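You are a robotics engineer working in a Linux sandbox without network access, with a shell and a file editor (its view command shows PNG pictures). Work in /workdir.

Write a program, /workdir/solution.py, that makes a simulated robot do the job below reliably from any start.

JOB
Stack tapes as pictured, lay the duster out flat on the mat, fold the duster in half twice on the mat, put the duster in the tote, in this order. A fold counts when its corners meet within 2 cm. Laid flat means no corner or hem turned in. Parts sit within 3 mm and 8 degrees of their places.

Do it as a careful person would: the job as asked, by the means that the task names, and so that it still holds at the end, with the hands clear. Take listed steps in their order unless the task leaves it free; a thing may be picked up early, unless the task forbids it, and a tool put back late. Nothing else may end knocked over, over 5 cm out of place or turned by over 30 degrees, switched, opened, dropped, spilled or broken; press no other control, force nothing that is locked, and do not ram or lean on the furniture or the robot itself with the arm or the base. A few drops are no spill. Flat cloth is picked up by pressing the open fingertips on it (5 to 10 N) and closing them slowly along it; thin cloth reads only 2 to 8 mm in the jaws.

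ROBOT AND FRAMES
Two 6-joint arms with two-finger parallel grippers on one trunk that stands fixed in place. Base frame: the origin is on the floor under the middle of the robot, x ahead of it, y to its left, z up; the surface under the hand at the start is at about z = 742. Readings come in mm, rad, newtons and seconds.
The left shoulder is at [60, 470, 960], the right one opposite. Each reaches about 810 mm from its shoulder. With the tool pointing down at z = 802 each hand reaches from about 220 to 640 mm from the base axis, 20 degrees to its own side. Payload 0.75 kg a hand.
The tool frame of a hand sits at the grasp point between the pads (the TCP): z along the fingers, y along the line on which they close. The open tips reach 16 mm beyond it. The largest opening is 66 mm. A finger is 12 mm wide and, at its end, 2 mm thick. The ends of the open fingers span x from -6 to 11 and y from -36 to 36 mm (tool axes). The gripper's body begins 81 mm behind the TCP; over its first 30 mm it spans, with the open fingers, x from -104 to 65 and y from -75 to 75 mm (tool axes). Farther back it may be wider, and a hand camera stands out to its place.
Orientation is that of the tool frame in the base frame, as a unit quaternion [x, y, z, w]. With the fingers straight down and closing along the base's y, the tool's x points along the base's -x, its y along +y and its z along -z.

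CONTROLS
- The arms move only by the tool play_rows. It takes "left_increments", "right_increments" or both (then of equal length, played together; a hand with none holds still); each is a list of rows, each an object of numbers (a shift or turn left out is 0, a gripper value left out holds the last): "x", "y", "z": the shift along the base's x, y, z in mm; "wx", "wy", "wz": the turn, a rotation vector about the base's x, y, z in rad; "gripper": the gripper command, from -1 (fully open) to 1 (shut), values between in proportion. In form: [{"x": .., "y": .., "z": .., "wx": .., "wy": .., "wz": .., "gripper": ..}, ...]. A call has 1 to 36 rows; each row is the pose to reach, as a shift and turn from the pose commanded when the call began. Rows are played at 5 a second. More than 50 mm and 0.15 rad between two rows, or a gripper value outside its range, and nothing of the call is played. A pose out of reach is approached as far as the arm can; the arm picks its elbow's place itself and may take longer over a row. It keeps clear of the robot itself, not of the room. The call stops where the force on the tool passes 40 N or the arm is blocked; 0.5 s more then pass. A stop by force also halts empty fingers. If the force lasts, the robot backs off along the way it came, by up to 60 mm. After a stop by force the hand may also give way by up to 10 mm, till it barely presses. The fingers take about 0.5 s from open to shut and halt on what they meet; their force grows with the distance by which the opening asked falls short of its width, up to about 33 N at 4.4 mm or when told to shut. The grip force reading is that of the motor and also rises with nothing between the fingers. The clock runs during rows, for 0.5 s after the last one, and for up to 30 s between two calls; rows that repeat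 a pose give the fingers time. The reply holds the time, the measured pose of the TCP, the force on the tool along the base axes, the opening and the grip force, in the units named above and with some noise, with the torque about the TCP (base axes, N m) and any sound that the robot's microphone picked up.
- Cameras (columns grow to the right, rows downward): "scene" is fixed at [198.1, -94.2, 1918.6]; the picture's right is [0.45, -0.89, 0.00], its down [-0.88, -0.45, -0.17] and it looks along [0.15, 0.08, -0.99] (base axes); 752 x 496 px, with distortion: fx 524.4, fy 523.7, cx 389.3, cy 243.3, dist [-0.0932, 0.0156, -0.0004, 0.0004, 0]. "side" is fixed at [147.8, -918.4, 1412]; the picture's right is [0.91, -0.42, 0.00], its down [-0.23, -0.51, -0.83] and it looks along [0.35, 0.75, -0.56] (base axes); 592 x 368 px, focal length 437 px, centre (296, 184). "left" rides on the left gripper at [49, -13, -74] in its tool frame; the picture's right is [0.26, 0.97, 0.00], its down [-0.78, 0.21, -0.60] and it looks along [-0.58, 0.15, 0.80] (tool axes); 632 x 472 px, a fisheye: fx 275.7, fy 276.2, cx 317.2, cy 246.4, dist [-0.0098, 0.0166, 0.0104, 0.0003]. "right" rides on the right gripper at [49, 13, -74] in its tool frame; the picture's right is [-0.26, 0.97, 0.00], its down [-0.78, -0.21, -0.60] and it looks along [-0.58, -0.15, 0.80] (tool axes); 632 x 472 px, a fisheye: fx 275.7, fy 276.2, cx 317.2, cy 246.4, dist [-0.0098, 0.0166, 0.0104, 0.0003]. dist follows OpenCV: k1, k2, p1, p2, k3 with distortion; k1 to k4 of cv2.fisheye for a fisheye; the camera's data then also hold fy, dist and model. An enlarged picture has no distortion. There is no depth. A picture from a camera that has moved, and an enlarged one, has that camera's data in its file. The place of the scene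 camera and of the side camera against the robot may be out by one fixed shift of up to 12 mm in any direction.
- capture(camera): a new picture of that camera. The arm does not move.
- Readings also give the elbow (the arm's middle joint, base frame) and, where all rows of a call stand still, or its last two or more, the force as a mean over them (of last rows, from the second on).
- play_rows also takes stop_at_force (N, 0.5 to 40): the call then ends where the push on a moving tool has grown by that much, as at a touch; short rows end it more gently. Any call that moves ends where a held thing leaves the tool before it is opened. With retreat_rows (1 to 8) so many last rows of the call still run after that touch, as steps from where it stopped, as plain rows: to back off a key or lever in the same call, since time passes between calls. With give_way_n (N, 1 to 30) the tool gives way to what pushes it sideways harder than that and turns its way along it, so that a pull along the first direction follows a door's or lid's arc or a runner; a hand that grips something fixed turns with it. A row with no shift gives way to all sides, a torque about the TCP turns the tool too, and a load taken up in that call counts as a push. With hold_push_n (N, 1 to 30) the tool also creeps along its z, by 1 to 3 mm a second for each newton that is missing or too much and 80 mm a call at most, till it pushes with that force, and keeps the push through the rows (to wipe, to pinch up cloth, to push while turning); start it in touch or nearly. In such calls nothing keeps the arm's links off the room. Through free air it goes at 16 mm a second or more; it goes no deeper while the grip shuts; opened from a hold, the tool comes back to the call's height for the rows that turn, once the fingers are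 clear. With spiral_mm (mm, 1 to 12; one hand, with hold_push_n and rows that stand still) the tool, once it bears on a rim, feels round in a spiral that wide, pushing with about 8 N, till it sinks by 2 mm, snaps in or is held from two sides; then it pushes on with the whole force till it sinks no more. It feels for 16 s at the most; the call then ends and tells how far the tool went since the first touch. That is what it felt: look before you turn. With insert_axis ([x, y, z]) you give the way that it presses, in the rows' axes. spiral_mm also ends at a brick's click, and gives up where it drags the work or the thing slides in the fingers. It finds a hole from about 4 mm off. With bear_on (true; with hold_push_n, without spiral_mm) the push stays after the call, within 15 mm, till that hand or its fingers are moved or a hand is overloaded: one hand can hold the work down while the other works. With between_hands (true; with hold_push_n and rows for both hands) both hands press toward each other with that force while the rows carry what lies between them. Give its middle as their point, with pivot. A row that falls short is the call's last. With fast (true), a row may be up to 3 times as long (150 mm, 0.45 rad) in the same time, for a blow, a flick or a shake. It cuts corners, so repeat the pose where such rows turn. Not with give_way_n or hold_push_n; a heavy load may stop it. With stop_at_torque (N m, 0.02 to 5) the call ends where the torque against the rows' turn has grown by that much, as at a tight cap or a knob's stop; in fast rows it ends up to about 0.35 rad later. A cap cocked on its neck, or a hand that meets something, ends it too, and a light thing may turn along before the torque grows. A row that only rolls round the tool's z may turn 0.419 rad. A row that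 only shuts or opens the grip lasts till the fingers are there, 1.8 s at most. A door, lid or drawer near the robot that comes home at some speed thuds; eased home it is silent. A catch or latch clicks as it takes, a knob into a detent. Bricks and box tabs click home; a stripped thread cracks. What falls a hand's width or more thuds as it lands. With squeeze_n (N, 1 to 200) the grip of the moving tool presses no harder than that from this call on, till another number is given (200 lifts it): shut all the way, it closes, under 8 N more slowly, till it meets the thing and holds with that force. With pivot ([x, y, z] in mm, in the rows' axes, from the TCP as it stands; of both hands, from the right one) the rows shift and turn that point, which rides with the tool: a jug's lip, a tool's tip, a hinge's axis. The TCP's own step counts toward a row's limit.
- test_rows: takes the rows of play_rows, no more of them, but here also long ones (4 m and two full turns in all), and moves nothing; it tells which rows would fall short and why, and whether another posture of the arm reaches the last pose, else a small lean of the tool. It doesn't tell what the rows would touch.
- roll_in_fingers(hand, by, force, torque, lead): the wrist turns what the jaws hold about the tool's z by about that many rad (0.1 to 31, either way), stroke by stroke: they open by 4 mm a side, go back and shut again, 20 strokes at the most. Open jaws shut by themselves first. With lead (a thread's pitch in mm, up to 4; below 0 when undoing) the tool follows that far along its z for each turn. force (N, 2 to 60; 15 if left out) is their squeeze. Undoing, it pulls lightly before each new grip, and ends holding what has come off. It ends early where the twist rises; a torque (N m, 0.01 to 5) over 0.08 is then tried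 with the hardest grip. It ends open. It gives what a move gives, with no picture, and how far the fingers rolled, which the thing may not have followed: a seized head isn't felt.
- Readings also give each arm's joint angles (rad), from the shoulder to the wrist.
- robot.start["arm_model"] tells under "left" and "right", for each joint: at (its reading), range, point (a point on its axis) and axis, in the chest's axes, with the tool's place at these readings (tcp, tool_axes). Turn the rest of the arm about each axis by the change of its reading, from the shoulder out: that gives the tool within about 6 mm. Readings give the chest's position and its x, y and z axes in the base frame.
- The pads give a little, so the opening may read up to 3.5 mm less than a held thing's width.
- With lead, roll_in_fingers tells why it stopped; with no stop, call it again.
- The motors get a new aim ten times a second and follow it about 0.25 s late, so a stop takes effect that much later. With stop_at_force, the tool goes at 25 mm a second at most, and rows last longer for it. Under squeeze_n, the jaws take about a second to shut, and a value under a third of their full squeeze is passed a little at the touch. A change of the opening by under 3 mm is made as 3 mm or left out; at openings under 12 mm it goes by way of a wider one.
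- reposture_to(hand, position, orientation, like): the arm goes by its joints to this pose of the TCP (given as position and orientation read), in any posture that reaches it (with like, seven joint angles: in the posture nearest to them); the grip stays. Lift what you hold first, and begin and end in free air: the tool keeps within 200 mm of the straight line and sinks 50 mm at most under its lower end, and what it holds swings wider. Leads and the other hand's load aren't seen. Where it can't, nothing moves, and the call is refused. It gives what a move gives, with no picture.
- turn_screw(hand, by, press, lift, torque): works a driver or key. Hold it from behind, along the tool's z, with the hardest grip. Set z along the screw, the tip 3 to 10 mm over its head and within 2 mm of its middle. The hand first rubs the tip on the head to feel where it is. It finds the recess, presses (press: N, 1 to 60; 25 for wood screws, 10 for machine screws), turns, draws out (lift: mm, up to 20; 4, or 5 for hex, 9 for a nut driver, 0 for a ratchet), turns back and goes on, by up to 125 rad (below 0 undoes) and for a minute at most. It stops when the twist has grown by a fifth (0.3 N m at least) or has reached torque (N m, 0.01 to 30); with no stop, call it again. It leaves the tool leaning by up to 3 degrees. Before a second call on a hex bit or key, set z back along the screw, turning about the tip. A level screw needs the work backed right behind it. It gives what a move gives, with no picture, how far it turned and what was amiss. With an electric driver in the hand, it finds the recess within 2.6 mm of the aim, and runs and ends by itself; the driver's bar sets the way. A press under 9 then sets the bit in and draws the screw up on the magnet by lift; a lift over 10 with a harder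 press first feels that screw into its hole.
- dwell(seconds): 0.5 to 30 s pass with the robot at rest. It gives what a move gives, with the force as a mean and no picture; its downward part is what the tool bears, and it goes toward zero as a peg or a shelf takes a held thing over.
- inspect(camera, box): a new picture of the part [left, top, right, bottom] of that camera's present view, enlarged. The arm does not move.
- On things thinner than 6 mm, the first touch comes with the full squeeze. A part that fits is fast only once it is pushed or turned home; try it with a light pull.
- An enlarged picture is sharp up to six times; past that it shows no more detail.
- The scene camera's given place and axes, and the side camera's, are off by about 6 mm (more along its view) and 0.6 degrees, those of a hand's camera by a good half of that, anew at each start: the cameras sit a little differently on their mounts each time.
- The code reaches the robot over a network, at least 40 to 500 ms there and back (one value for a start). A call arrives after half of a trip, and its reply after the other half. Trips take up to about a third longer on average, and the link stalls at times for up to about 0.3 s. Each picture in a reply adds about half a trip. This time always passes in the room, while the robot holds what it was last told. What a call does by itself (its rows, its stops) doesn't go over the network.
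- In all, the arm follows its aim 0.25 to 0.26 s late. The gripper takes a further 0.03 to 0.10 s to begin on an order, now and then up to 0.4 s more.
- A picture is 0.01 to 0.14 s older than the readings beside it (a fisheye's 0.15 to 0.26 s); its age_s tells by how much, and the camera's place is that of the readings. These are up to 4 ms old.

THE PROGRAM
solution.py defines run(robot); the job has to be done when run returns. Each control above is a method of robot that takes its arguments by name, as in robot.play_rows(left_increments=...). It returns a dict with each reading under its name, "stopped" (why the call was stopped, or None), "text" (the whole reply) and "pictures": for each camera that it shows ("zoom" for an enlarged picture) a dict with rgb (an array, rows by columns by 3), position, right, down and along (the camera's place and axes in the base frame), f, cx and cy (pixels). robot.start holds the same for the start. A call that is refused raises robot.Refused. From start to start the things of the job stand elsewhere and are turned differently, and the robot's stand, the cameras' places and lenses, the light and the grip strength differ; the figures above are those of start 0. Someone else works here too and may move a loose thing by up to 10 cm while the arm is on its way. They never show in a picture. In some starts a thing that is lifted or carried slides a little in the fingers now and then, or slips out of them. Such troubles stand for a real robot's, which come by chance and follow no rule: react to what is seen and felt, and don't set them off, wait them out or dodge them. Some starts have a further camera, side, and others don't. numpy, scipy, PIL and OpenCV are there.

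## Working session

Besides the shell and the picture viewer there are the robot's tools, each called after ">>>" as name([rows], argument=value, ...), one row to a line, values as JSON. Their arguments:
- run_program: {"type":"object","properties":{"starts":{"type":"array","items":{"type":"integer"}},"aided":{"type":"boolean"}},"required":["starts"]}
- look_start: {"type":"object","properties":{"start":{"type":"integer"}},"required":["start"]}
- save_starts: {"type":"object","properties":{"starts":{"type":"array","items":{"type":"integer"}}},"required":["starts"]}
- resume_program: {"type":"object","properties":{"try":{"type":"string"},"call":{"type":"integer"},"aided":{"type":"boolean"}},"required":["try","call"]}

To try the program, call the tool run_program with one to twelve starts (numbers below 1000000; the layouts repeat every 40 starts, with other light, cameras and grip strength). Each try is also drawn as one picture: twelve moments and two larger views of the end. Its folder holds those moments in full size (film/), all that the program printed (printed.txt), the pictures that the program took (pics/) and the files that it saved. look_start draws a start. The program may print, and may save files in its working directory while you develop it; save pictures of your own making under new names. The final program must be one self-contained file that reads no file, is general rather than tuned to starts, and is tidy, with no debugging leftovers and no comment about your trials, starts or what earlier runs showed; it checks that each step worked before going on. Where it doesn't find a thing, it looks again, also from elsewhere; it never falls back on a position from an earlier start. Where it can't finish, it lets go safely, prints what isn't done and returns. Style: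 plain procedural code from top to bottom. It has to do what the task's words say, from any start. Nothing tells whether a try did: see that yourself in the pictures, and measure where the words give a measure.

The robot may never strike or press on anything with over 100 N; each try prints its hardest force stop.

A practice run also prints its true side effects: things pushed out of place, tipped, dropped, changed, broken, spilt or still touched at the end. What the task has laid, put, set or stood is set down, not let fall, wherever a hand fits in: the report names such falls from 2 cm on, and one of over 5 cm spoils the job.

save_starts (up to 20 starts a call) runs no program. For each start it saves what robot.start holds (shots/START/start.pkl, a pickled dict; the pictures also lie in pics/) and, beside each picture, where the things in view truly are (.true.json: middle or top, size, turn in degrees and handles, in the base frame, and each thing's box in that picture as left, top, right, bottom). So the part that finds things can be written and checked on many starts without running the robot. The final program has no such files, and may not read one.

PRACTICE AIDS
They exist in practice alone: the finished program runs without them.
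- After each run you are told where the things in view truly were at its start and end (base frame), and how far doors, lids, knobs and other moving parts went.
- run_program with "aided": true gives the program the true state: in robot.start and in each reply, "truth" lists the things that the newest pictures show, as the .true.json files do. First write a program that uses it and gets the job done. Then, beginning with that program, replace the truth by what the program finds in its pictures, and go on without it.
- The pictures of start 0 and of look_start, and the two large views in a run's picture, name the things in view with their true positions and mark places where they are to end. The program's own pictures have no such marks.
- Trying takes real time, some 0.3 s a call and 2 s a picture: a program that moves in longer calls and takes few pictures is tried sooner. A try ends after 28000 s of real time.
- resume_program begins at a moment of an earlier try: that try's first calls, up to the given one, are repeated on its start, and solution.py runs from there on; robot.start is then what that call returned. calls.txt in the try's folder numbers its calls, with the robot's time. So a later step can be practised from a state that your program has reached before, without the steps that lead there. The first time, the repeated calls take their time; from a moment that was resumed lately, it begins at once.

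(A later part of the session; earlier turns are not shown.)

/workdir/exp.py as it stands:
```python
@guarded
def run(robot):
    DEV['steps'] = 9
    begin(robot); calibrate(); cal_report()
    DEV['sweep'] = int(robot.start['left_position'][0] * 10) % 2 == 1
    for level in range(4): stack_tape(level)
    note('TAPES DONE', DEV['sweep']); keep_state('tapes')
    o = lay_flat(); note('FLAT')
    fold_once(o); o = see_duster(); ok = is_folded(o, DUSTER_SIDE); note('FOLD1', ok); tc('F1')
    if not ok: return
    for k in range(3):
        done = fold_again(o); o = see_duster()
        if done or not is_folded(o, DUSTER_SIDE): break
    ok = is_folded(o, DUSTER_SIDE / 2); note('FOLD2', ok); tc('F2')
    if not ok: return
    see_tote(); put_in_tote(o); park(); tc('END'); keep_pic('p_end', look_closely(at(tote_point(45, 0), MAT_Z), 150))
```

>>> run_program(starts=[0,1,2,3,4,5,6,7,8,10,12,17], aided=true)

```text
start 0: the program ran to its end; ended at 698 s after 384 calls; force stops 0; side effects: none; picture: runs/046_start0/film.png
truly, at the start (base frame, mm): black tape roll middle [372.0, 129.0, 749.0], turned 34.0 degrees; red tape roll middle [277.0, 145.0, 749.0], turned 92.0 degrees; green tape roll middle [330.0, 399.0, 749.0], turned 91.0 degrees; yellow tape roll middle [356.0, 279.0, 749.0], turned -162.0 degrees; duster middle [538.0, 201.0, 758.0], its own corners [[592.0, 240.0, 741.0], [631.0, 174.0, 754.0], [463.0, 193.0, 741.0], [465.0, 296.0, 741.0]], 26% lying open; mat top [418.0, -118.0, 742.0], turned -90.0 degrees; tote top [463.0, -453.0, 744.0], turned -90.0 degrees
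truly, at the end (base frame, mm): black tape roll middle [301.0, -453.0, 753.0], turned -43.0 degrees; red tape roll middle [303.0, -453.0, 772.0], turned 24.0 degrees; green tape roll middle [303.0, -454.0, 791.0], turned -20.0 degrees; yellow tape roll middle [302.0, -453.0, 810.0], turned 106.0 degrees; duster middle [349.0, 61.0, 752.0], its own corners [[374.0, -119.0, 743.0], [373.0, 79.0, 748.0], [380.0, 264.0, 741.0], [379.0, 80.0, 743.0]], 39% lying open; mat top [418.0, -118.0, 742.0], turned -90.0 degrees; tote top [463.0, -453.0, 744.0], turned -90.0 degrees; tote middle [418.0, -453.0, 782.0], turned -90.0 degrees; tote leaflet middle [774.0, -32.0, 873.0], turned -94.0 degrees; wire hank middle [295.0, -931.0, 753.0], turned 90.0 degrees
EXC Unfinished('the duster could not be laid flat') (1468, 'lay_flat')

start 1: the program ran to its end; ended at 754 s after 425 calls; force stops 0; side effects: none; picture: runs/046_start1/film.png
truly, at the start (base frame, mm): black tape roll middle [525.0, 412.0, 749.0], turned 58.0 degrees; red tape roll middle [343.0, 210.0, 749.0], turned 155.0 degrees; green tape roll middle [319.0, 369.0, 749.0], turned -18.0 degrees; yellow tape roll middle [419.0, 346.0, 749.0], turned -157.0 degrees; duster middle [616.0, 268.0, 756.0], its own corners [[679.0, 279.0, 741.0], [691.0, 197.0, 753.0], [553.0, 296.0, 741.0], [586.0, 368.0, 741.0]], 26% lying open; mat top [468.0, -68.0, 742.0], turned -90.0 degrees; tote top [513.0, -403.0, 744.0], turned -90.0 degrees; tote middle [468.0, -403.0, 782.0], turned -90.0 degrees
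truly, at the end (base frame, mm): black tape roll middle [353.0, -403.0, 753.0], turned -41.0 degrees; red tape roll middle [352.0, -404.0, 772.0], turned 91.0 degrees; green tape roll middle [353.0, -403.0, 791.0], turned -103.0 degrees; yellow tape roll middle [353.0, -403.0, 810.0], turned 116.0 degrees; duster middle [418.0, -41.0, 745.0], its own corners [[355.0, 92.0, 750.0], [328.0, -215.0, 747.0], [589.0, -170.0, 746.0], [517.0, 115.0, 759.0]], 80% lying open; mat top [468.0, -68.0, 742.0], turned -90.0 degrees; tote top [513.0, -403.0, 744.0], turned -90.0 degrees; tote middle [468.0, -403.0, 782.0], turned -90.0 degrees
EXC Unfinished('the duster could not be laid flat') (1468, 'lay_flat')

start 2: the program ran to its end; ended at 751 s after 382 calls; force stops 0; side effects: none; picture: runs/046_start2/film.png
truly, at the start (base frame, mm): black tape roll middle [446.0, 163.0, 749.0], turned -5.0 degrees; red tape roll middle [398.0, 360.0, 749.0], turned 92.0 degrees; green tape roll middle [351.0, 205.0, 749.0], turned -76.0 degrees; yellow tape roll middle [299.0, 311.0, 749.0], turned -169.0 degrees; duster middle [623.0, 318.0, 759.0], its own corners [[687.0, 338.0, 741.0], [683.0, 247.0, 748.0], [525.0, 345.0, 743.0], [560.0, 402.0, 744.0]], 22% lying open; mat top [468.0, -68.0, 742.0], turned -90.0 degrees; tote top [513.0, -403.0, 744.0], turned -90.0 degrees
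truly, at the end (base frame, mm): black tape roll middle [351.0, -402.0, 753.0], turned -72.0 degrees; red tape roll middle [353.0, -403.0, 772.0], turned 4.0 degrees; green tape roll middle [353.0, -404.0, 791.0], turned -140.0 degrees; yellow tape roll middle [353.0, -404.0, 810.0], turned 119.0 degrees; duster middle [415.0, 76.0, 747.0], its own corners [[588.0, 20.0, 743.0], [430.0, 249.0, 769.0], [423.0, 147.0, 742.0], [354.0, -121.0, 762.0]], 60% lying open; mat top [468.0, -68.0, 742.0], turned -90.0 degrees; tote top [513.0, -403.0, 744.0], turned -90.0 degrees; tote middle [468.0, -403.0, 782.0], turned -90.0 degrees; tote leaflet middle [797.0, -116.0, 873.0], turned -80.0 degrees
EXC Unfinished('the duster could not be laid flat') (1468, 'lay_flat')

start 3: the program ran to its end; ended at 791 s after 433 calls; force stops 0; side effects: none; picture: runs/046_start3/film.png
truly, at the start (base frame, mm): black tape roll middle [424.0, 278.0, 749.0], turned 124.0 degrees; red tape roll middle [339.0, 471.0, 749.0], turned -166.0 degrees; green tape roll middle [475.0, 504.0, 749.0], turned 110.0 degrees; yellow tape roll middle [316.0, 306.0, 749.0], turned 169.0 degrees; duster middle [578.0, 340.0, 758.0], its own corners [[629.0, 381.0, 741.0], [667.0, 300.0, 755.0], [513.0, 340.0, 741.0], [504.0, 439.0, 741.0]], 25% lying open; mat top [468.0, 32.0, 742.0], turned -90.0 degrees; tote top [513.0, -303.0, 744.0], turned -90.0 degrees; tote middle [468.0, -303.0, 782.0], turned -90.0 degrees
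truly, at the end (base frame, mm): black tape roll middle [353.0, -302.0, 753.0], turned 63.0 degrees; red tape roll middle [353.0, -302.0, 772.0], turned 104.0 degrees; green tape roll middle [352.0, -304.0, 791.0], turned 16.0 degrees; yellow tape roll middle [352.0, -303.0, 810.0], turned 109.0 degrees; duster middle [498.0, -306.0, 751.0], its own corners [[573.0, -223.0, 747.0], [546.0, -220.0, 755.0], [552.0, -222.0, 745.0], [557.0, -236.0, 755.0]], 26% lying open; mat top [468.0, 32.0, 742.0], turned -90.0 degrees; tote top [513.0, -303.0, 744.0], turned -90.0 degrees; wire hank middle [345.0, -781.0, 753.0], turned 90.0 degrees; wire hank middle [433.0, -824.0, 753.0], turned 90.0 degrees; wire hank middle [331.0, -868.0, 753.0], turned 90.0 degrees; tote middle [468.0, -303.0, 782.0], turned -90.0 degrees; wire hank middle [438.0, -923.0, 753.0], turned 90.0 degrees

start 4: the program ran to its end; ended at 827 s after 369 calls; force stops 0; side effects: none; picture: runs/046_start4/film.png
truly, at the start (base frame, mm): black tape roll middle [325.0, 465.0, 749.0], turned 93.0 degrees; red tape roll middle [407.0, 250.0, 749.0], turned -122.0 degrees; green tape roll middle [400.0, 371.0, 749.0], turned 99.0 degrees; yellow tape roll middle [307.0, 199.0, 751.0], turned -35.0 degrees; duster middle [594.0, 307.0, 758.0], its own corners [[643.0, 342.0, 741.0], [678.0, 278.0, 762.0], [496.0, 234.0, 741.0], [503.0, 389.0, 741.0]], 26% lying open; mat top [468.0, -18.0, 742.0], turned -90.0 degrees; tote top [513.0, -353.0, 744.0], turned -90.0 degrees; tote middle [468.0, -353.0, 782.0], turned -90.0 degrees
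truly, at the end (base frame, mm): black tape roll middle [353.0, -352.0, 753.0], turned 1.0 degrees; red tape roll middle [352.0, -354.0, 772.0], turned 173.0 degrees; green tape roll middle [353.0, -353.0, 791.0], turned 15.0 degrees; yellow tape roll middle [353.0, -353.0, 810.0], turned -82.0 degrees; duster middle [463.0, -9.0, 744.0], its own corners [[619.0, -166.0, 744.0], [613.0, 141.0, 743.0], [304.0, 149.0, 743.0], [316.0, -159.0, 743.0]], 97% lying open; mat top [468.0, -18.0, 742.0], turned -90.0 degrees; tote top [513.0, -353.0, 744.0], turned -90.0 degrees; tote middle [468.0, -353.0, 782.0], turned -90.0 degrees
EXC Unfinished('the duster could not be laid flat') (1468, 'lay_flat')

start 5: the program ran to its end; ended at 697 s after 396 calls; force stops 0; side effects: none; picture: runs/046_start5/film.png
truly, at the start (base frame, mm): black tape roll middle [407.0, 257.0, 749.0], turned 99.0 degrees; red tape roll middle [361.0, 141.0, 751.0], turned -82.0 degrees; green tape roll middle [315.0, 262.0, 749.0], turned -79.0 degrees; yellow tape roll middle [422.0, 347.0, 749.0], turned 127.0 degrees; duster middle [575.0, 336.0, 757.0], its own corners [[634.0, 350.0, 741.0], [635.0, 268.0, 762.0], [492.0, 344.0, 742.0], [531.0, 434.0, 741.0]], 26% lying open; mat top [468.0, -68.0, 742.0], turned -90.0 degrees; tote top [513.0, -403.0, 744.0], turned -90.0 degrees
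truly, at the end (base frame, mm): black tape roll middle [352.0, -403.0, 753.0], turned 25.0 degrees; red tape roll middle [352.0, -402.0, 772.0], turned -150.0 degrees; green tape roll middle [352.0, -403.0, 791.0], turned -150.0 degrees; yellow tape roll middle [353.0, -403.0, 810.0], turned 119.0 degrees; duster middle [377.0, 79.0, 752.0], its own corners [[397.0, 267.0, 750.0], [428.0, 110.0, 743.0], [339.0, -131.0, 743.0], [398.0, 114.0, 746.0]], 30% lying open; mat top [468.0, -68.0, 742.0], turned -90.0 degrees; tote top [513.0, -403.0, 744.0], turned -90.0 degrees; tote middle [468.0, -403.0, 782.0], turned -90.0 degrees; tote leaflet middle [763.0, -217.0, 873.0], turned -96.0 degrees
EXC Unfinished('the duster could not be laid flat') (1468, 'lay_flat')

start 6: the program ran to its end; ended at 757 s after 404 calls; force stops 0; side effects: none; picture: runs/046_start6/film.png
truly, at the start (base frame, mm): black tape roll middle [409.0, 356.0, 749.0], turned 82.0 degrees; red tape roll middle [339.0, 245.0, 751.0], turned 151.0 degrees; green tape roll middle [347.0, 522.0, 749.0], turned -6.0 degrees; yellow tape roll middle [300.0, 395.0, 749.0], turned 81.0 degrees; duster middle [617.0, 348.0, 757.0], its own corners [[662.0, 391.0, 741.0], [704.0, 312.0, 755.0], [519.0, 322.0, 741.0], [591.0, 463.0, 741.0]], 26% lying open; mat top [468.0, 32.0, 742.0], turned -90.0 degrees; tote top [513.0, -303.0, 744.0], turned -90.0 degrees; tote middle [468.0, -303.0, 782.0], turned -90.0 degrees
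truly, at the end (base frame, mm): black tape roll middle [353.0, -302.0, 753.0], turned 11.0 degrees; red tape roll middle [353.0, -304.0, 772.0], turned 103.0 degrees; green tape roll middle [353.0, -302.0, 791.0], turned -105.0 degrees; yellow tape roll middle [353.0, -303.0, 810.0], turned 9.0 degrees; duster middle [380.0, 69.0, 754.0], its own corners [[395.0, -143.0, 770.0], [362.0, 140.0, 757.0], [391.0, 274.0, 741.0], [335.0, 133.0, 770.0]], 33% lying open; mat top [468.0, 32.0, 742.0], turned -90.0 degrees; tote top [513.0, -303.0, 744.0], turned -90.0 degrees; tote middle [468.0, -303.0, 782.0], turned -90.0 degrees; wire hank middle [345.0, -781.0, 753.0], turned 90.0 degrees; wire hank middle [331.0, -868.0, 753.0], turned 90.0 degrees; wire hank middle [438.0, -923.0, 753.0], turned 90.0 degrees
EXC Unfinished('the duster could not be laid flat') (1468, 'lay_flat')

start 7: the program ran to its end; ended at 696 s after 376 calls; force stops 0; side effects: none; picture: runs/046_start7/film.png
truly, at the start (base frame, mm): black tape roll middle [424.0, 220.0, 749.0], turned -175.0 degrees; red tape roll middle [304.0, 242.0, 749.0], turned -93.0 degrees; green tape roll middle [349.0, 482.0, 749.0], turned -36.0 degrees; yellow tape roll middle [389.0, 306.0, 749.0], turned 105.0 degrees; duster middle [586.0, 324.0, 757.0], its own corners [[641.0, 347.0, 741.0], [661.0, 268.0, 751.0], [502.0, 335.0, 741.0], [563.0, 446.0, 741.0]], 27% lying open; mat top [468.0, -18.0, 742.0], turned -90.0 degrees; tote top [513.0, -353.0, 744.0], turned -90.0 degrees; tote middle [468.0, -353.0, 782.0], turned -90.0 degrees
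truly, at the end (base frame, mm): black tape roll middle [352.0, -353.0, 753.0], turned 123.0 degrees; red tape roll middle [353.0, -354.0, 772.0], turned -145.0 degrees; green tape roll middle [351.0, -352.0, 791.0], turned -139.0 degrees; yellow tape roll middle [353.0, -353.0, 810.0], turned 35.0 degrees; duster middle [400.0, 81.0, 754.0], its own corners [[401.0, 268.0, 743.0], [426.0, 125.0, 775.0], [424.0, -112.0, 759.0], [362.0, 101.0, 743.0]], 33% lying open; mat top [468.0, -18.0, 742.0], turned -90.0 degrees; tote top [513.0, -353.0, 744.0], turned -90.0 degrees; tote middle [468.0, -353.0, 782.0], turned -90.0 degrees; wire hank middle [345.0, -831.0, 753.0], turned 90.0 degrees; wire hank middle [331.0, -918.0, 753.0], turned 90.0 degrees; tote leaflet middle [795.0, -13.0, 873.0], turned -92.0 degrees
EXC Unfinished('the duster could not be laid flat') (1468, 'lay_flat')

start 8: the program ran to its end; ended at 897 s after 425 calls; force stops 0; side effects: none; picture: runs/046_start8/film.png
truly, at the start (base frame, mm): black tape roll middle [396.0, 115.0, 749.0], turned -11.0 degrees; red tape roll middle [309.0, 249.0, 749.0], turned 6.0 degrees; green tape roll middle [380.0, 397.0, 749.0], turned 81.0 degrees; yellow tape roll middle [308.0, 141.0, 749.0], turned -86.0 degrees; duster middle [532.0, 192.0, 757.0], its own corners [[586.0, 217.0, 741.0], [600.0, 140.0, 767.0], [443.0, 171.0, 742.0], [454.0, 286.0, 742.0]], 25% lying open; mat top [418.0, -118.0, 742.0], turned -90.0 degrees; tote top [463.0, -453.0, 744.0], turned -90.0 degrees; tote middle [418.0, -453.0, 782.0], turned -90.0 degrees
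truly, at the end (base frame, mm): black tape roll middle [301.0, -453.0, 753.0], turned -49.0 degrees; red tape roll middle [302.0, -452.0, 772.0], turned -76.0 degrees; green tape roll middle [303.0, -453.0, 791.0], turned -29.0 degrees; yellow tape roll middle [302.0, -454.0, 810.0], turned -158.0 degrees; duster middle [446.0, -12.0, 747.0], its own corners [[293.0, 51.0, 744.0], [294.0, 27.0, 744.0], [605.0, 47.0, 742.0], [592.0, 52.0, 760.0]], 47% lying open; mat top [418.0, -118.0, 742.0], turned -90.0 degrees; tote top [463.0, -453.0, 744.0], turned -90.0 degrees; tote middle [418.0, -453.0, 782.0], turned -90.0 degrees; wire hank middle [295.0, -931.0, 753.0], turned 90.0 degrees

start 10: the program ran to its end; ended at 699 s after 353 calls; force stops 0; side effects: none; picture: runs/046_start10/film.png
truly, at the start (base frame, mm): black tape roll middle [398.0, 278.0, 749.0], turned 87.0 degrees; red tape roll middle [309.0, 293.0, 749.0], turned -79.0 degrees; green tape roll middle [431.0, 434.0, 749.0], turned -51.0 degrees; yellow tape roll middle [304.0, 426.0, 749.0], turned 30.0 degrees; duster middle [642.0, 344.0, 761.0], its own corners [[677.0, 403.0, 741.0], [728.0, 325.0, 747.0], [552.0, 318.0, 741.0], [603.0, 365.0, 741.0]], 20% lying open; mat top [468.0, -18.0, 742.0], turned -90.0 degrees; tote top [513.0, -353.0, 744.0], turned -90.0 degrees; tote middle [468.0, -353.0, 782.0], turned -90.0 degrees
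truly, at the end (base frame, mm): black tape roll middle [353.0, -353.0, 753.0], turned 16.0 degrees; red tape roll middle [354.0, -353.0, 772.0], turned -142.0 degrees; green tape roll middle [354.0, -353.0, 791.0], turned -142.0 degrees; yellow tape roll middle [353.0, -354.0, 810.0], turned -57.0 degrees; duster middle [379.0, 39.0, 753.0], its own corners [[424.0, 57.0, 743.0], [420.0, -97.0, 745.0], [394.0, 30.0, 743.0], [348.0, 213.0, 741.0]], 53% lying open; mat top [468.0, -18.0, 742.0], turned -90.0 degrees; tote top [513.0, -353.0, 744.0], turned -90.0 degrees; tote middle [468.0, -353.0, 782.0], turned -90.0 degrees; wire hank middle [345.0, -831.0, 753.0], turned 90.0 degrees; wire hank middle [433.0, -874.0, 753.0], turned 90.0 degrees; wire hank middle [331.0, -918.0, 753.0], turned 90.0 degrees; tote leaflet middle [809.0, -46.0, 873.0], turned -90.0 degrees
EXC Unfinished('the duster could not be laid flat') (1468, 'lay_flat')

start 12: the program ran to its end; ended at 834 s after 368 calls; force stops 0; side effects: none; picture: runs/046_start12/film.png
truly, at the start (base frame, mm): black tape roll middle [418.0, 158.0, 749.0], turned -95.0 degrees; red tape roll middle [323.0, 193.0, 749.0], turned -99.0 degrees; green tape roll middle [319.0, 372.0, 749.0], turned 30.0 degrees; yellow tape roll middle [323.0, 277.0, 749.0], turned 84.0 degrees; duster middle [598.0, 289.0, 758.0], its own corners [[658.0, 317.0, 741.0], [683.0, 238.0, 753.0], [511.0, 287.0, 744.0], [510.0, 387.0, 741.0]], 28% lying open; mat top [468.0, -68.0, 742.0], turned -90.0 degrees; tote top [513.0, -403.0, 744.0], turned -90.0 degrees
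truly, at the end (base frame, mm): black tape roll middle [352.0, -404.0, 753.0], turned -160.0 degrees; red tape roll middle [352.0, -402.0, 772.0], turned -158.0 degrees; green tape roll middle [352.0, -404.0, 791.0], turned -50.0 degrees; yellow tape roll middle [352.0, -403.0, 810.0], turned 15.0 degrees; duster middle [386.0, 69.0, 748.0], its own corners [[449.0, 134.0, 754.0], [349.0, -125.0, 747.0], [536.0, 23.0, 743.0], [338.0, 228.0, 756.0]], 49% lying open; mat top [468.0, -68.0, 742.0], turned -90.0 degrees; tote top [513.0, -403.0, 744.0], turned -90.0 degrees; tote middle [468.0, -403.0, 782.0], turned -90.0 degrees
EXC Unfinished('the duster could not be laid flat') (1468, 'lay_flat')

start 17: the program ran to its end; ended at 846 s after 486 calls; force stops 0; side effects: none; picture: runs/046_start17/film.png
truly, at the start (base frame, mm): black tape roll middle [471.0, 353.0, 749.0], turned 94.0 degrees; red tape roll middle [318.0, 240.0, 751.0], turned -121.0 degrees; green tape roll middle [433.0, 460.0, 749.0], turned 2.0 degrees; yellow tape roll middle [361.0, 374.0, 749.0], turned 111.0 degrees; duster middle [675.0, 379.0, 758.0], its own corners [[727.0, 413.0, 741.0], [758.0, 337.0, 754.0], [592.0, 381.0, 741.0], [600.0, 481.0, 741.0]], 25% lying open; mat top [518.0, 82.0, 742.0], turned -90.0 degrees; tote top [563.0, -253.0, 744.0], turned -90.0 degrees; tote middle [518.0, -253.0, 782.0], turned -90.0 degrees
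truly, at the end (base frame, mm): black tape roll middle [397.0, -258.0, 753.0], turned 55.0 degrees; red tape roll middle [398.0, -257.0, 772.0], turned -162.0 degrees; green tape roll middle [398.0, -255.0, 791.0], turned -70.0 degrees; yellow tape roll middle [399.0, -256.0, 810.0], turned 51.0 degrees; duster middle [451.0, 125.0, 748.0], its own corners [[377.0, -82.0, 743.0], [592.0, 135.0, 752.0], [383.0, 331.0, 753.0], [570.0, 136.0, 745.0]], 48% lying open; mat top [518.0, 82.0, 742.0], turned -90.0 degrees; tote top [559.0, -254.0, 744.0], turned -89.0 degrees; tote middle [514.0, -255.0, 782.0], turned -89.0 degrees
EXC Unfinished('the duster could not be laid flat') (1468, 'lay_flat')
```

```bash
cd /workdir && wc -l src/*.py exp.py && cat src/a_head.py src/b_geom.py src/c_arm.py
```

```text
   40 src/a_head.py
  173 src/b_geom.py
  215 src/c_arm.py
  186 src/d_calib.py
   85 src/dev.py
  350 src/e_tapes.py
  119 src/f_cloth.py
  197 src/g_grip.py
  190 src/h_spread.py
  191 src/i_fold.py
   16 exp.py
 1762 total
"""Stack four tape rolls on the tote's peg, spread the duster, fold it twice and put it in the tote.

Lengths are mm, angles rad. A pose is a pair (position, rotation matrix). The mat is the common
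reference: the scene camera and both arms are calibrated against its edges, and all places below
are in that frame unless they are called "read" (as the motors report them).
"""
import cv2
import numpy as np
from scipy.ndimage import gaussian_filter1d, map_coordinates, minimum_filter1d
from scipy.optimize import least_squares, minimize
from scipy.spatial.transform import Rotation

HANDS = ("left", "right")
OTHER = {"left": "right", "right": "left"}
SIDE = {"left": 1.0, "right": -1.0}
UP = np.array([0.0, 0.0, 1.0])

TABLE_Z, MAT_Z = 740.0, 742.0
MAT_HALF = np.array([180.0, 190.0])
TOTE_HALF, TOTE_FLOOR_Z, TOTE_RIM_Z = np.array([160.0, 115.0]), 744.0, 765.0
PEG_OFFSET, PEG_TOP_Z, PEG_TOP_RADIUS = 116.0, 824.0, 11.3
TAPE_ORDER = ("black", "red", "green", "yellow")        # from the bottom up, as the leaflet pictures it
TAPE_RADIUS, TAPE_HEIGHT, CORE_RADIUS = 29.0, 19.0, 17.6
DUSTER_SIDE = 316.0
UPPER_ARM, FOREARM, WRIST_TO_TCP = 305.9, 300.0, 199.7
OPENING = 66.0
BODY_FRONT_X, BODY_TOP_Z = 175.0, 835.0
GRIPPER_HULL = np.array([(x, side * y, z) for side in (-1, 1) for x, y, z in
                         ((65, 78, -81), (-20, 78, -81), (-109, 35, -81), (75, 20, -70), (10, 55, -55), (60, 60, -150))])
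GRIP_SPAN, GRIP_MARGIN = 36.0, 8.0      # the opening for cloth, and how far outside its edge the outer finger lands
TAB = 14.0                              # how far a held edge falls beyond the fingers when they let go
TIP = np.array([5.0, 0.0, 16.0])        # midway between the fingertips, in the tool frame

state = {}


class Unfinished(Exception):
    """A step cannot be completed."""


# ---------------------------------------------------------------- geometry

def unit(v):
    v = np.asarray(v, float)
    return v / np.maximum(np.linalg.norm(v, axis=-1, keepdims=True), 1e-9)


def norm(v):
    return np.linalg.norm(v, axis=-1)


def turn(rotvec):
    return cv2.Rodrigues(np.asarray(rotvec, float))[0]


def turn_between(start, end):
    return Rotation.from_matrix(end @ start.T).as_rotvec()


def wrap(angle, period=2 * np.pi):
    return (angle + period / 2) % period - period / 2


def bearing(v):
    return np.arctan2(v[1], v[0])


def heading(yaw):
    return np.array([np.cos(yaw), np.sin(yaw)])


def across(v):
    """The plane vector turned a quarter turn to the left."""
    return np.array([-v[1], v[0]])


def at(xy, z):
    return np.array([xy[0], xy[1], z], float)


def tool(yaw, lean=0.0, toward=None):
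    """Fingers pointing down and closing across the bearing yaw, then leaned toward a bearing (yaw if none)."""
    upright = np.column_stack([at(-heading(yaw), 0), at(across(heading(yaw)), 0), -UP])
    return turn(at(-lean * across(heading(yaw if toward is None else toward)), 0)) @ upright


def tilt_of(rotation):
    """The rotation vector by which a tool leans from pointing straight down."""
    axis = np.cross(-UP, rotation[:, 2])
    return unit(axis) * np.arctan2(norm(axis), -rotation[2, 2])


def yaw_of(rotation):
    """The yaw of a tool rotation once its lean is taken out."""
    return bearing(-(turn(-tilt_of(rotation)) @ rotation)[:2, 0])


def tip_pose(point, rotation):
    """The tool pose that has its fingertips at point."""
    return np.asarray(point, float) - rotation @ TIP, rotation


def line(start, end, count):
    return list(np.linspace(start, end, count + 1)[1:])


def blend(start, end, share):
    return (start[0] + share * (end[0] - start[0]),
            turn(share * turn_between(start[1], end[1])) @ start[1])


# ---------------------------------------------------------------- cameras

def given_pose(pic):
    u, _, v = np.linalg.svd(np.column_stack([pic["right"], pic["down"], pic["along"]]))
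    return np.array(pic["position"], float), u @ v


def project(pic, points, pose=None):
    """Pixels at which points appear."""
    place, axes = pose or pic["pose"]
    x, y, z = ((np.atleast_2d(points) - place) @ axes).T
    if pic.get("model") == "fisheye":
        radius = np.maximum(np.hypot(x, y), 1e-9)
        angle = np.arctan2(radius, z)
        scale = angle * np.polyval(np.r_[pic["dist"][::-1], 1], angle ** 2) / radius
        x, y = x * scale, y * scale
    else:
        x, y = x / np.maximum(z, 1), y / np.maximum(z, 1)
        if "dist" in pic:
            k1, k2, p1, p2, k3 = pic["dist"]
            r2 = np.minimum(x * x + y * y, 2.0)
            scale = 1 + r2 * (k1 + r2 * (k2 + r2 * k3))
            x, y = (x * scale + 2 * p1 * x * y + p2 * (r2 + 2 * x * x),
                    y * scale + 2 * p2 * x * y + p1 * (r2 + 2 * y * y))
    return np.column_stack([pic["f"] * x + pic["cx"], pic.get("fy", pic["f"]) * y + pic["cy"]])


def sample(image, pixels):
    """Values of a one-channel image at pixels (..., 2); NaN outside it."""
    return map_coordinates(image, [pixels[..., 1], pixels[..., 0]], order=1, cval=np.nan)


def smooth(image, sigma):
    return cv2.GaussianBlur(image.astype(np.float32), (0, 0), sigma)


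def plan_view(pic, middle, half, z, step):
    """The picture redrawn on the level z: rows run along x, columns along y, step mm a pixel.

    Returns the colours (negative where the picture ends) and the place of pixel (0, 0)."""
    half = np.broadcast_to(half, 2)
    origin = np.asarray(middle, float)[:2] - half
    x, y = np.meshgrid(*[origin[i] + step * np.arange(int(2 * half[i] / step) + 1) for i in (0, 1)], indexing="ij")
    pixels = project(pic, np.column_stack([x.ravel(), y.ravel(), np.full(x.size, z)]))
    pixels = pixels.reshape(*x.shape, 2).astype(np.float32)
    colours = cv2.remap(pic["rgb"].astype(np.float32), pixels, None, cv2.INTER_LINEAR, borderValue=(-1, -1, -1))
    return colours, origin


def edge_normals(pic, points, tangents, outward, pose):
    """Pixels of points on an edge and the picture's unit normals there, pointing outward."""
    pixels = project(pic, points, pose)
    along = unit(project(pic, points + 0.1 * tangents, pose) - pixels)
    normals = np.column_stack([along[:, 1], -along[:, 0]])
    sense = np.sign(((project(pic, points + 0.1 * outward, pose) - pixels) * normals).sum(1))
    return pixels, normals * sense[:, None]


def strongest_steps(pixels, normals, width, strength):
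    """Where, within width pixels along each normal, strength(lines of pixels) peaks, and how high."""
    offsets = np.arange(-width - 3, width + 3.01, 0.5)
    score = np.nan_to_num(strength(pixels[:, None] + offsets[None, :, None] * normals[:, None]))
    best = np.clip(score.argmax(1), 1, score.shape[1] - 2)
    before, peak, after = (score[np.arange(len(best)), best + i] for i in (-1, 0, 1))
    shift = np.clip(0.5 * (before - after) / np.minimum(before - 2 * peak + after, -1e-6), -1, 1)
    return pixels + (offsets[6:-6][best] + 0.5 * shift)[:, None] * normals, peak


def rise(values):
    """The growth over one pixel along the lines that strongest_steps samples."""
    return values[:, 7:-5] - values[:, 5:-7]


def edge_misfit(pic, edge, pose):
    points, pixels, normals = edge
    return ((project(pic, points, pose) - pixels) * normals).sum(1)


def look(camera):
    """A new picture, with the camera's calibrated pose under "pose"."""
    pic = dict(state["robot"].capture(camera=camera)["pictures"][camera])
    if camera in HANDS:
        pic["given"], pic["read"] = given_pose(pic), read_pose(camera)
        pic["joints"] = joint_axes(camera, pic["read"])
        pic["pose"] = hand_camera_pose(pic, state["errors"][camera])
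    else:
        pic["pose"] = state.get("scene_pose") or given_pose(pic)
    return pic


def look_closely(middle, radius):
    """An enlarged scene picture of all that lies within radius of the point middle."""
    scene = state["scene"]
    ring = [middle + at(radius * heading(a), 0) for a in np.linspace(0, 2 * np.pi, 16)]
    pixels = project(scene, np.array(ring))
    size = scene["rgb"].shape[1::-1]
    box = np.r_[np.clip(pixels.min(0), 0, size), np.clip(pixels.max(0), 0, size)]
    pic = dict(state["robot"].inspect(camera="scene", box=[int(v) for v in box])["pictures"]["zoom"])
    pic["pose"] = state["scene_pose"]
    return pic


# ---------------------------------------------------------------- the arms

def read_pose(hand):
    reading = state["reading"]
    return (np.array(reading[hand + "_position"], float),
            Rotation.from_quat(reading[hand + "_orientation"]).as_matrix())


def grip_width(hand):
    return state["reading"][hand + "_grip_width"]


def upper_arm_angles(hand, pose):
    """Wrist place from the shoulder and the upper arm's angle over the level, elbow up."""
    wrist = pose[0] - WRIST_TO_TCP * pose[1][:, 2] - state["shoulder"][hand]
    span = norm(wrist)
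    bend = np.arccos(np.clip((UPPER_ARM ** 2 + span ** 2 - FOREARM ** 2) / (2 * UPPER_ARM * span), -1, 1))
    return wrist, np.arcsin(wrist[2] / span) + bend


def joint_axes(hand, pose):
    """A point on each joint's axis and the axis, from the shoulder out."""
    shoulder = state["shoulder"][hand]
    wrist, slope = upper_arm_angles(hand, pose)
    out = unit(wrist[:2])
    level = at(across(out), 0)
    elbow = UPPER_ARM * at(np.cos(slope) * out, np.sin(slope))
    forearm = unit(wrist - elbow)
    pitch = unit(np.cross(forearm, pose[1][:, 2]) + 0.01 * level)
    return [(shoulder, UP), (shoulder, level), (shoulder + elbow, level), (shoulder + wrist, forearm),
            (shoulder + wrist, pitch * np.sign(pitch @ level)), (shoulder + wrist, pose[1][:, 2])]


def arm_error(joints, errors):
    """The rigid move (rotation, shift) from where the hand is read to where it is.

    errors: six joint offsets, the turn and shift of the arm's foot, the shift and turn of the camera."""
    rotation, shift = np.eye(3), np.zeros(3)
    turns = [(point, axis * angle) for (point, axis), angle in zip(joints, errors[:6])]
    for point, rotvec in turns[::-1] + [(joints[0][0], errors[6:9])]:
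        step = turn(rotvec)
        rotation, shift = step @ rotation, step @ (shift - point) + point
    return rotation, shift + errors[9:12]


def mounted(pose, errors):
    return pose[0] + pose[1] @ errors[12:15], pose[1] @ turn(errors[15:18])


def hand_camera_pose(pic, errors):
    rotation, shift = arm_error(pic["joints"], errors)
    place, axes = mounted(pic["given"], errors)
    return rotation @ place + shift, rotation @ axes


def where(hand):
    """The hand's true pose."""
    pose = read_pose(hand)
    rotation, shift = arm_error(joint_axes(hand, pose), state["errors"][hand])
    return rotation @ pose[0] + shift, rotation @ pose[1]


def tip(hand):
    place, rotation = where(hand)
    return place + rotation @ TIP


def as_read(hand, pose):
    """What the motors read when the hand is truly at pose."""
    guess = pose
    for _ in range(2):
        rotation, shift = arm_error(joint_axes(hand, guess), state["errors"][hand])
        guess = rotation.T @ (pose[0] - shift), rotation.T @ pose[1]
    return guess


def in_reach(hand, pose, spare=0.0):
    wrist, slope = upper_arm_angles(hand, as_read(hand, pose))
    return 170 < norm(wrist[:2]) and norm(wrist) < 588 - spare and slope > 0.19


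def outward(hand, point):
    """The bearing of point from the hand's shoulder."""
    return bearing(np.asarray(point)[:2] - state["shoulder"][hand][:2])


def least_lean(hand, point, yaw, toward=None, most=0.8, spare=0.0):
    """The smallest lean with which the fingertips reach point, or None."""
    for lean in np.arange(0, most + 0.01, 0.04):
        if in_reach(hand, tip_pose(point, tool(yaw, lean, toward)), spare):
            return lean
    return None


def leaning(hand, point, rotation):
    """The pose with the fingertips at point in this rotation, leaned outward as far as it takes to reach."""
    axis = at(-across(heading(outward(hand, point))), 0)
    for lean in np.arange(0, 1.3, 0.04):
        pose = tip_pose(point, turn(lean * axis) @ rotation)
        if in_reach(hand, pose, 4):
            break
    return pose


def reaching(hand, point, yaw=None, lean=0.0):
    """The pose with the fingertips at point that leans outward by lean, or by as much more as it takes."""
    toward = outward(hand, point)
    return leaning(hand, point, tool(toward if yaw is None else yaw, lean, toward))


# ---------------------------------------------------------------- moving

def grip_value(width):
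    return float(np.clip(1 - 2 * width / OPENING, -1, 1))


def play(paths, widths=None, **options):
    """Play the paths (hand: one true pose a row). widths: hand: opening, one for all rows or one a row."""
    count = len(next(iter(paths.values())))
    rows = []
    for index in range(count):
        last = rows[-1][1] if rows else state["aim"]
        poses = {hand: as_read(hand, path[index]) for hand, path in paths.items()}
        parts = 1 + int(max(max(norm(poses[hand][0] - last[hand][0]) / 49, norm(turn_between(last[hand][1], poses[hand][1])) / 0.147)
                            for hand in paths))
        rows += [(index, {hand: blend(last[hand], poses[hand], (part + 1) / parts) for hand in paths}) for part in range(parts)]
    for first in range(0, len(rows), 36):
        arguments = {hand + "_increments": [] for hand in paths}
        for index, poses in rows[first:first + 36]:
            for hand, pose in poses.items():
                place, rotation = state["aim"][hand]
                row = dict(zip(("x", "y", "z", "wx", "wy", "wz"), np.r_[pose[0] - place, turn_between(rotation, pose[1])].tolist()))
                if widths and hand in widths:
                    row["gripper"] = grip_value(np.broadcast_to(widths[hand], count)[index])
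                arguments[hand + "_increments"].append(row)
        state["reading"] = state["robot"].play_rows(**arguments, **options)
        stopped = state["reading"]["stopped"] or "out of reach" in state["reading"]["text"]
        for hand in paths:
            state["aim"][hand] = read_pose(hand) if stopped or "hold_push_n" in options else poses[hand]
        if stopped:
            return False
    return True


def aimed(hand):
    """The true pose that the hand was last sent to."""
    pose = state["aim"][hand]
    rotation, shift = arm_error(joint_axes(hand, pose), state["errors"][hand])
    return rotation @ pose[0] + shift, rotation @ pose[1]


def move(routes, step=35.0, rest=0, widths=None, **options):
    """Take the hands through their poses (hand: list of poses) together, step mm a row at most.

    The wrist turns the way that keeps it off its end stops."""
    def spelled_out(hand, pose):
        ahead = outward(hand, pose[0])
        return np.r_[pose[0], tilt_of(pose[1]), ahead + wrap(yaw_of(pose[1]) - ahead)]

    paths = {hand: [spelled_out(hand, aimed(hand))] for hand in routes}
    for leg in range(max(len(route) for route in routes.values())):
        ends = {hand: spelled_out(hand, route[min(leg, len(route) - 1)]) for hand, route in routes.items()}
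        ways = [ends[hand] - paths[hand][-1] for hand in routes]
        count = int(max(max(norm(way[:3]) / step, norm(way[3:]) / 0.12) for way in ways)) + 1
        for hand in routes:
            paths[hand] += line(paths[hand][-1], ends[hand], count)
    return play({hand: [(row[:3], turn(row[3:6]) @ tool(row[6])) for row in path[1:] + path[-1:] * rest]
                 for hand, path in paths.items()}, widths, **options)


def trust_reading(hand, share=1.0):
    """Take the hand's present lag behind its command as lasting, so that the next move makes up for it."""
    state["aim"][hand] = blend(state["aim"][hand], read_pose(hand), share)


def settle(poses, tolerance=1.5, height_tolerance=4.0, tries=4):
    """Correct the hands (hand: pose) until friction leaves them close to these poses."""
    for _ in range(tries):
        off = {hand: where(hand)[0] - pose[0] for hand, pose in poses.items()}
        late = [hand for hand in poses if norm(off[hand][:2]) > tolerance or abs(off[hand][2]) > height_tolerance]
        if not late:
            break
        for hand in late:
            trust_reading(hand)
        move({hand: [poses[hand]] for hand in late}, rest=1)


def set_grip(widths, rows=2, **options):
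    return play({hand: [aimed(hand)] * rows for hand in widths}, widths, **options)


def raised(pose, height):
    return pose[0] + height * UP, pose[1]


def parked(hand):
    """A pose beside the work, out of the scene camera's way."""
    return np.array([300.0, 540.0 * SIDE[hand] - 40, 1000.0]), tool(0.0)


def park(hands=HANDS):
    routes = {}
    for hand in hands:
        place, rotation = aimed(hand)
        if norm(place - parked(hand)[0]) > 40:
            over = place + rotation @ TIP
            clear = reaching(hand, at(over, max(over[2], 890)), yaw_of(rotation))
            routes[hand] = [clear, parked(hand)]
    close = norm(tip("left") - tip("right")) < 420
    for group in [[hand] for hand in sorted(routes, key=lambda hand: tip(hand)[0])] if close else [list(routes)] * bool(routes):
        move({hand: routes[hand] for hand in group}, step=45, widths={hand: OPENING for hand in group})
        for hand in group:
            trust_reading(hand, 0.7)
```

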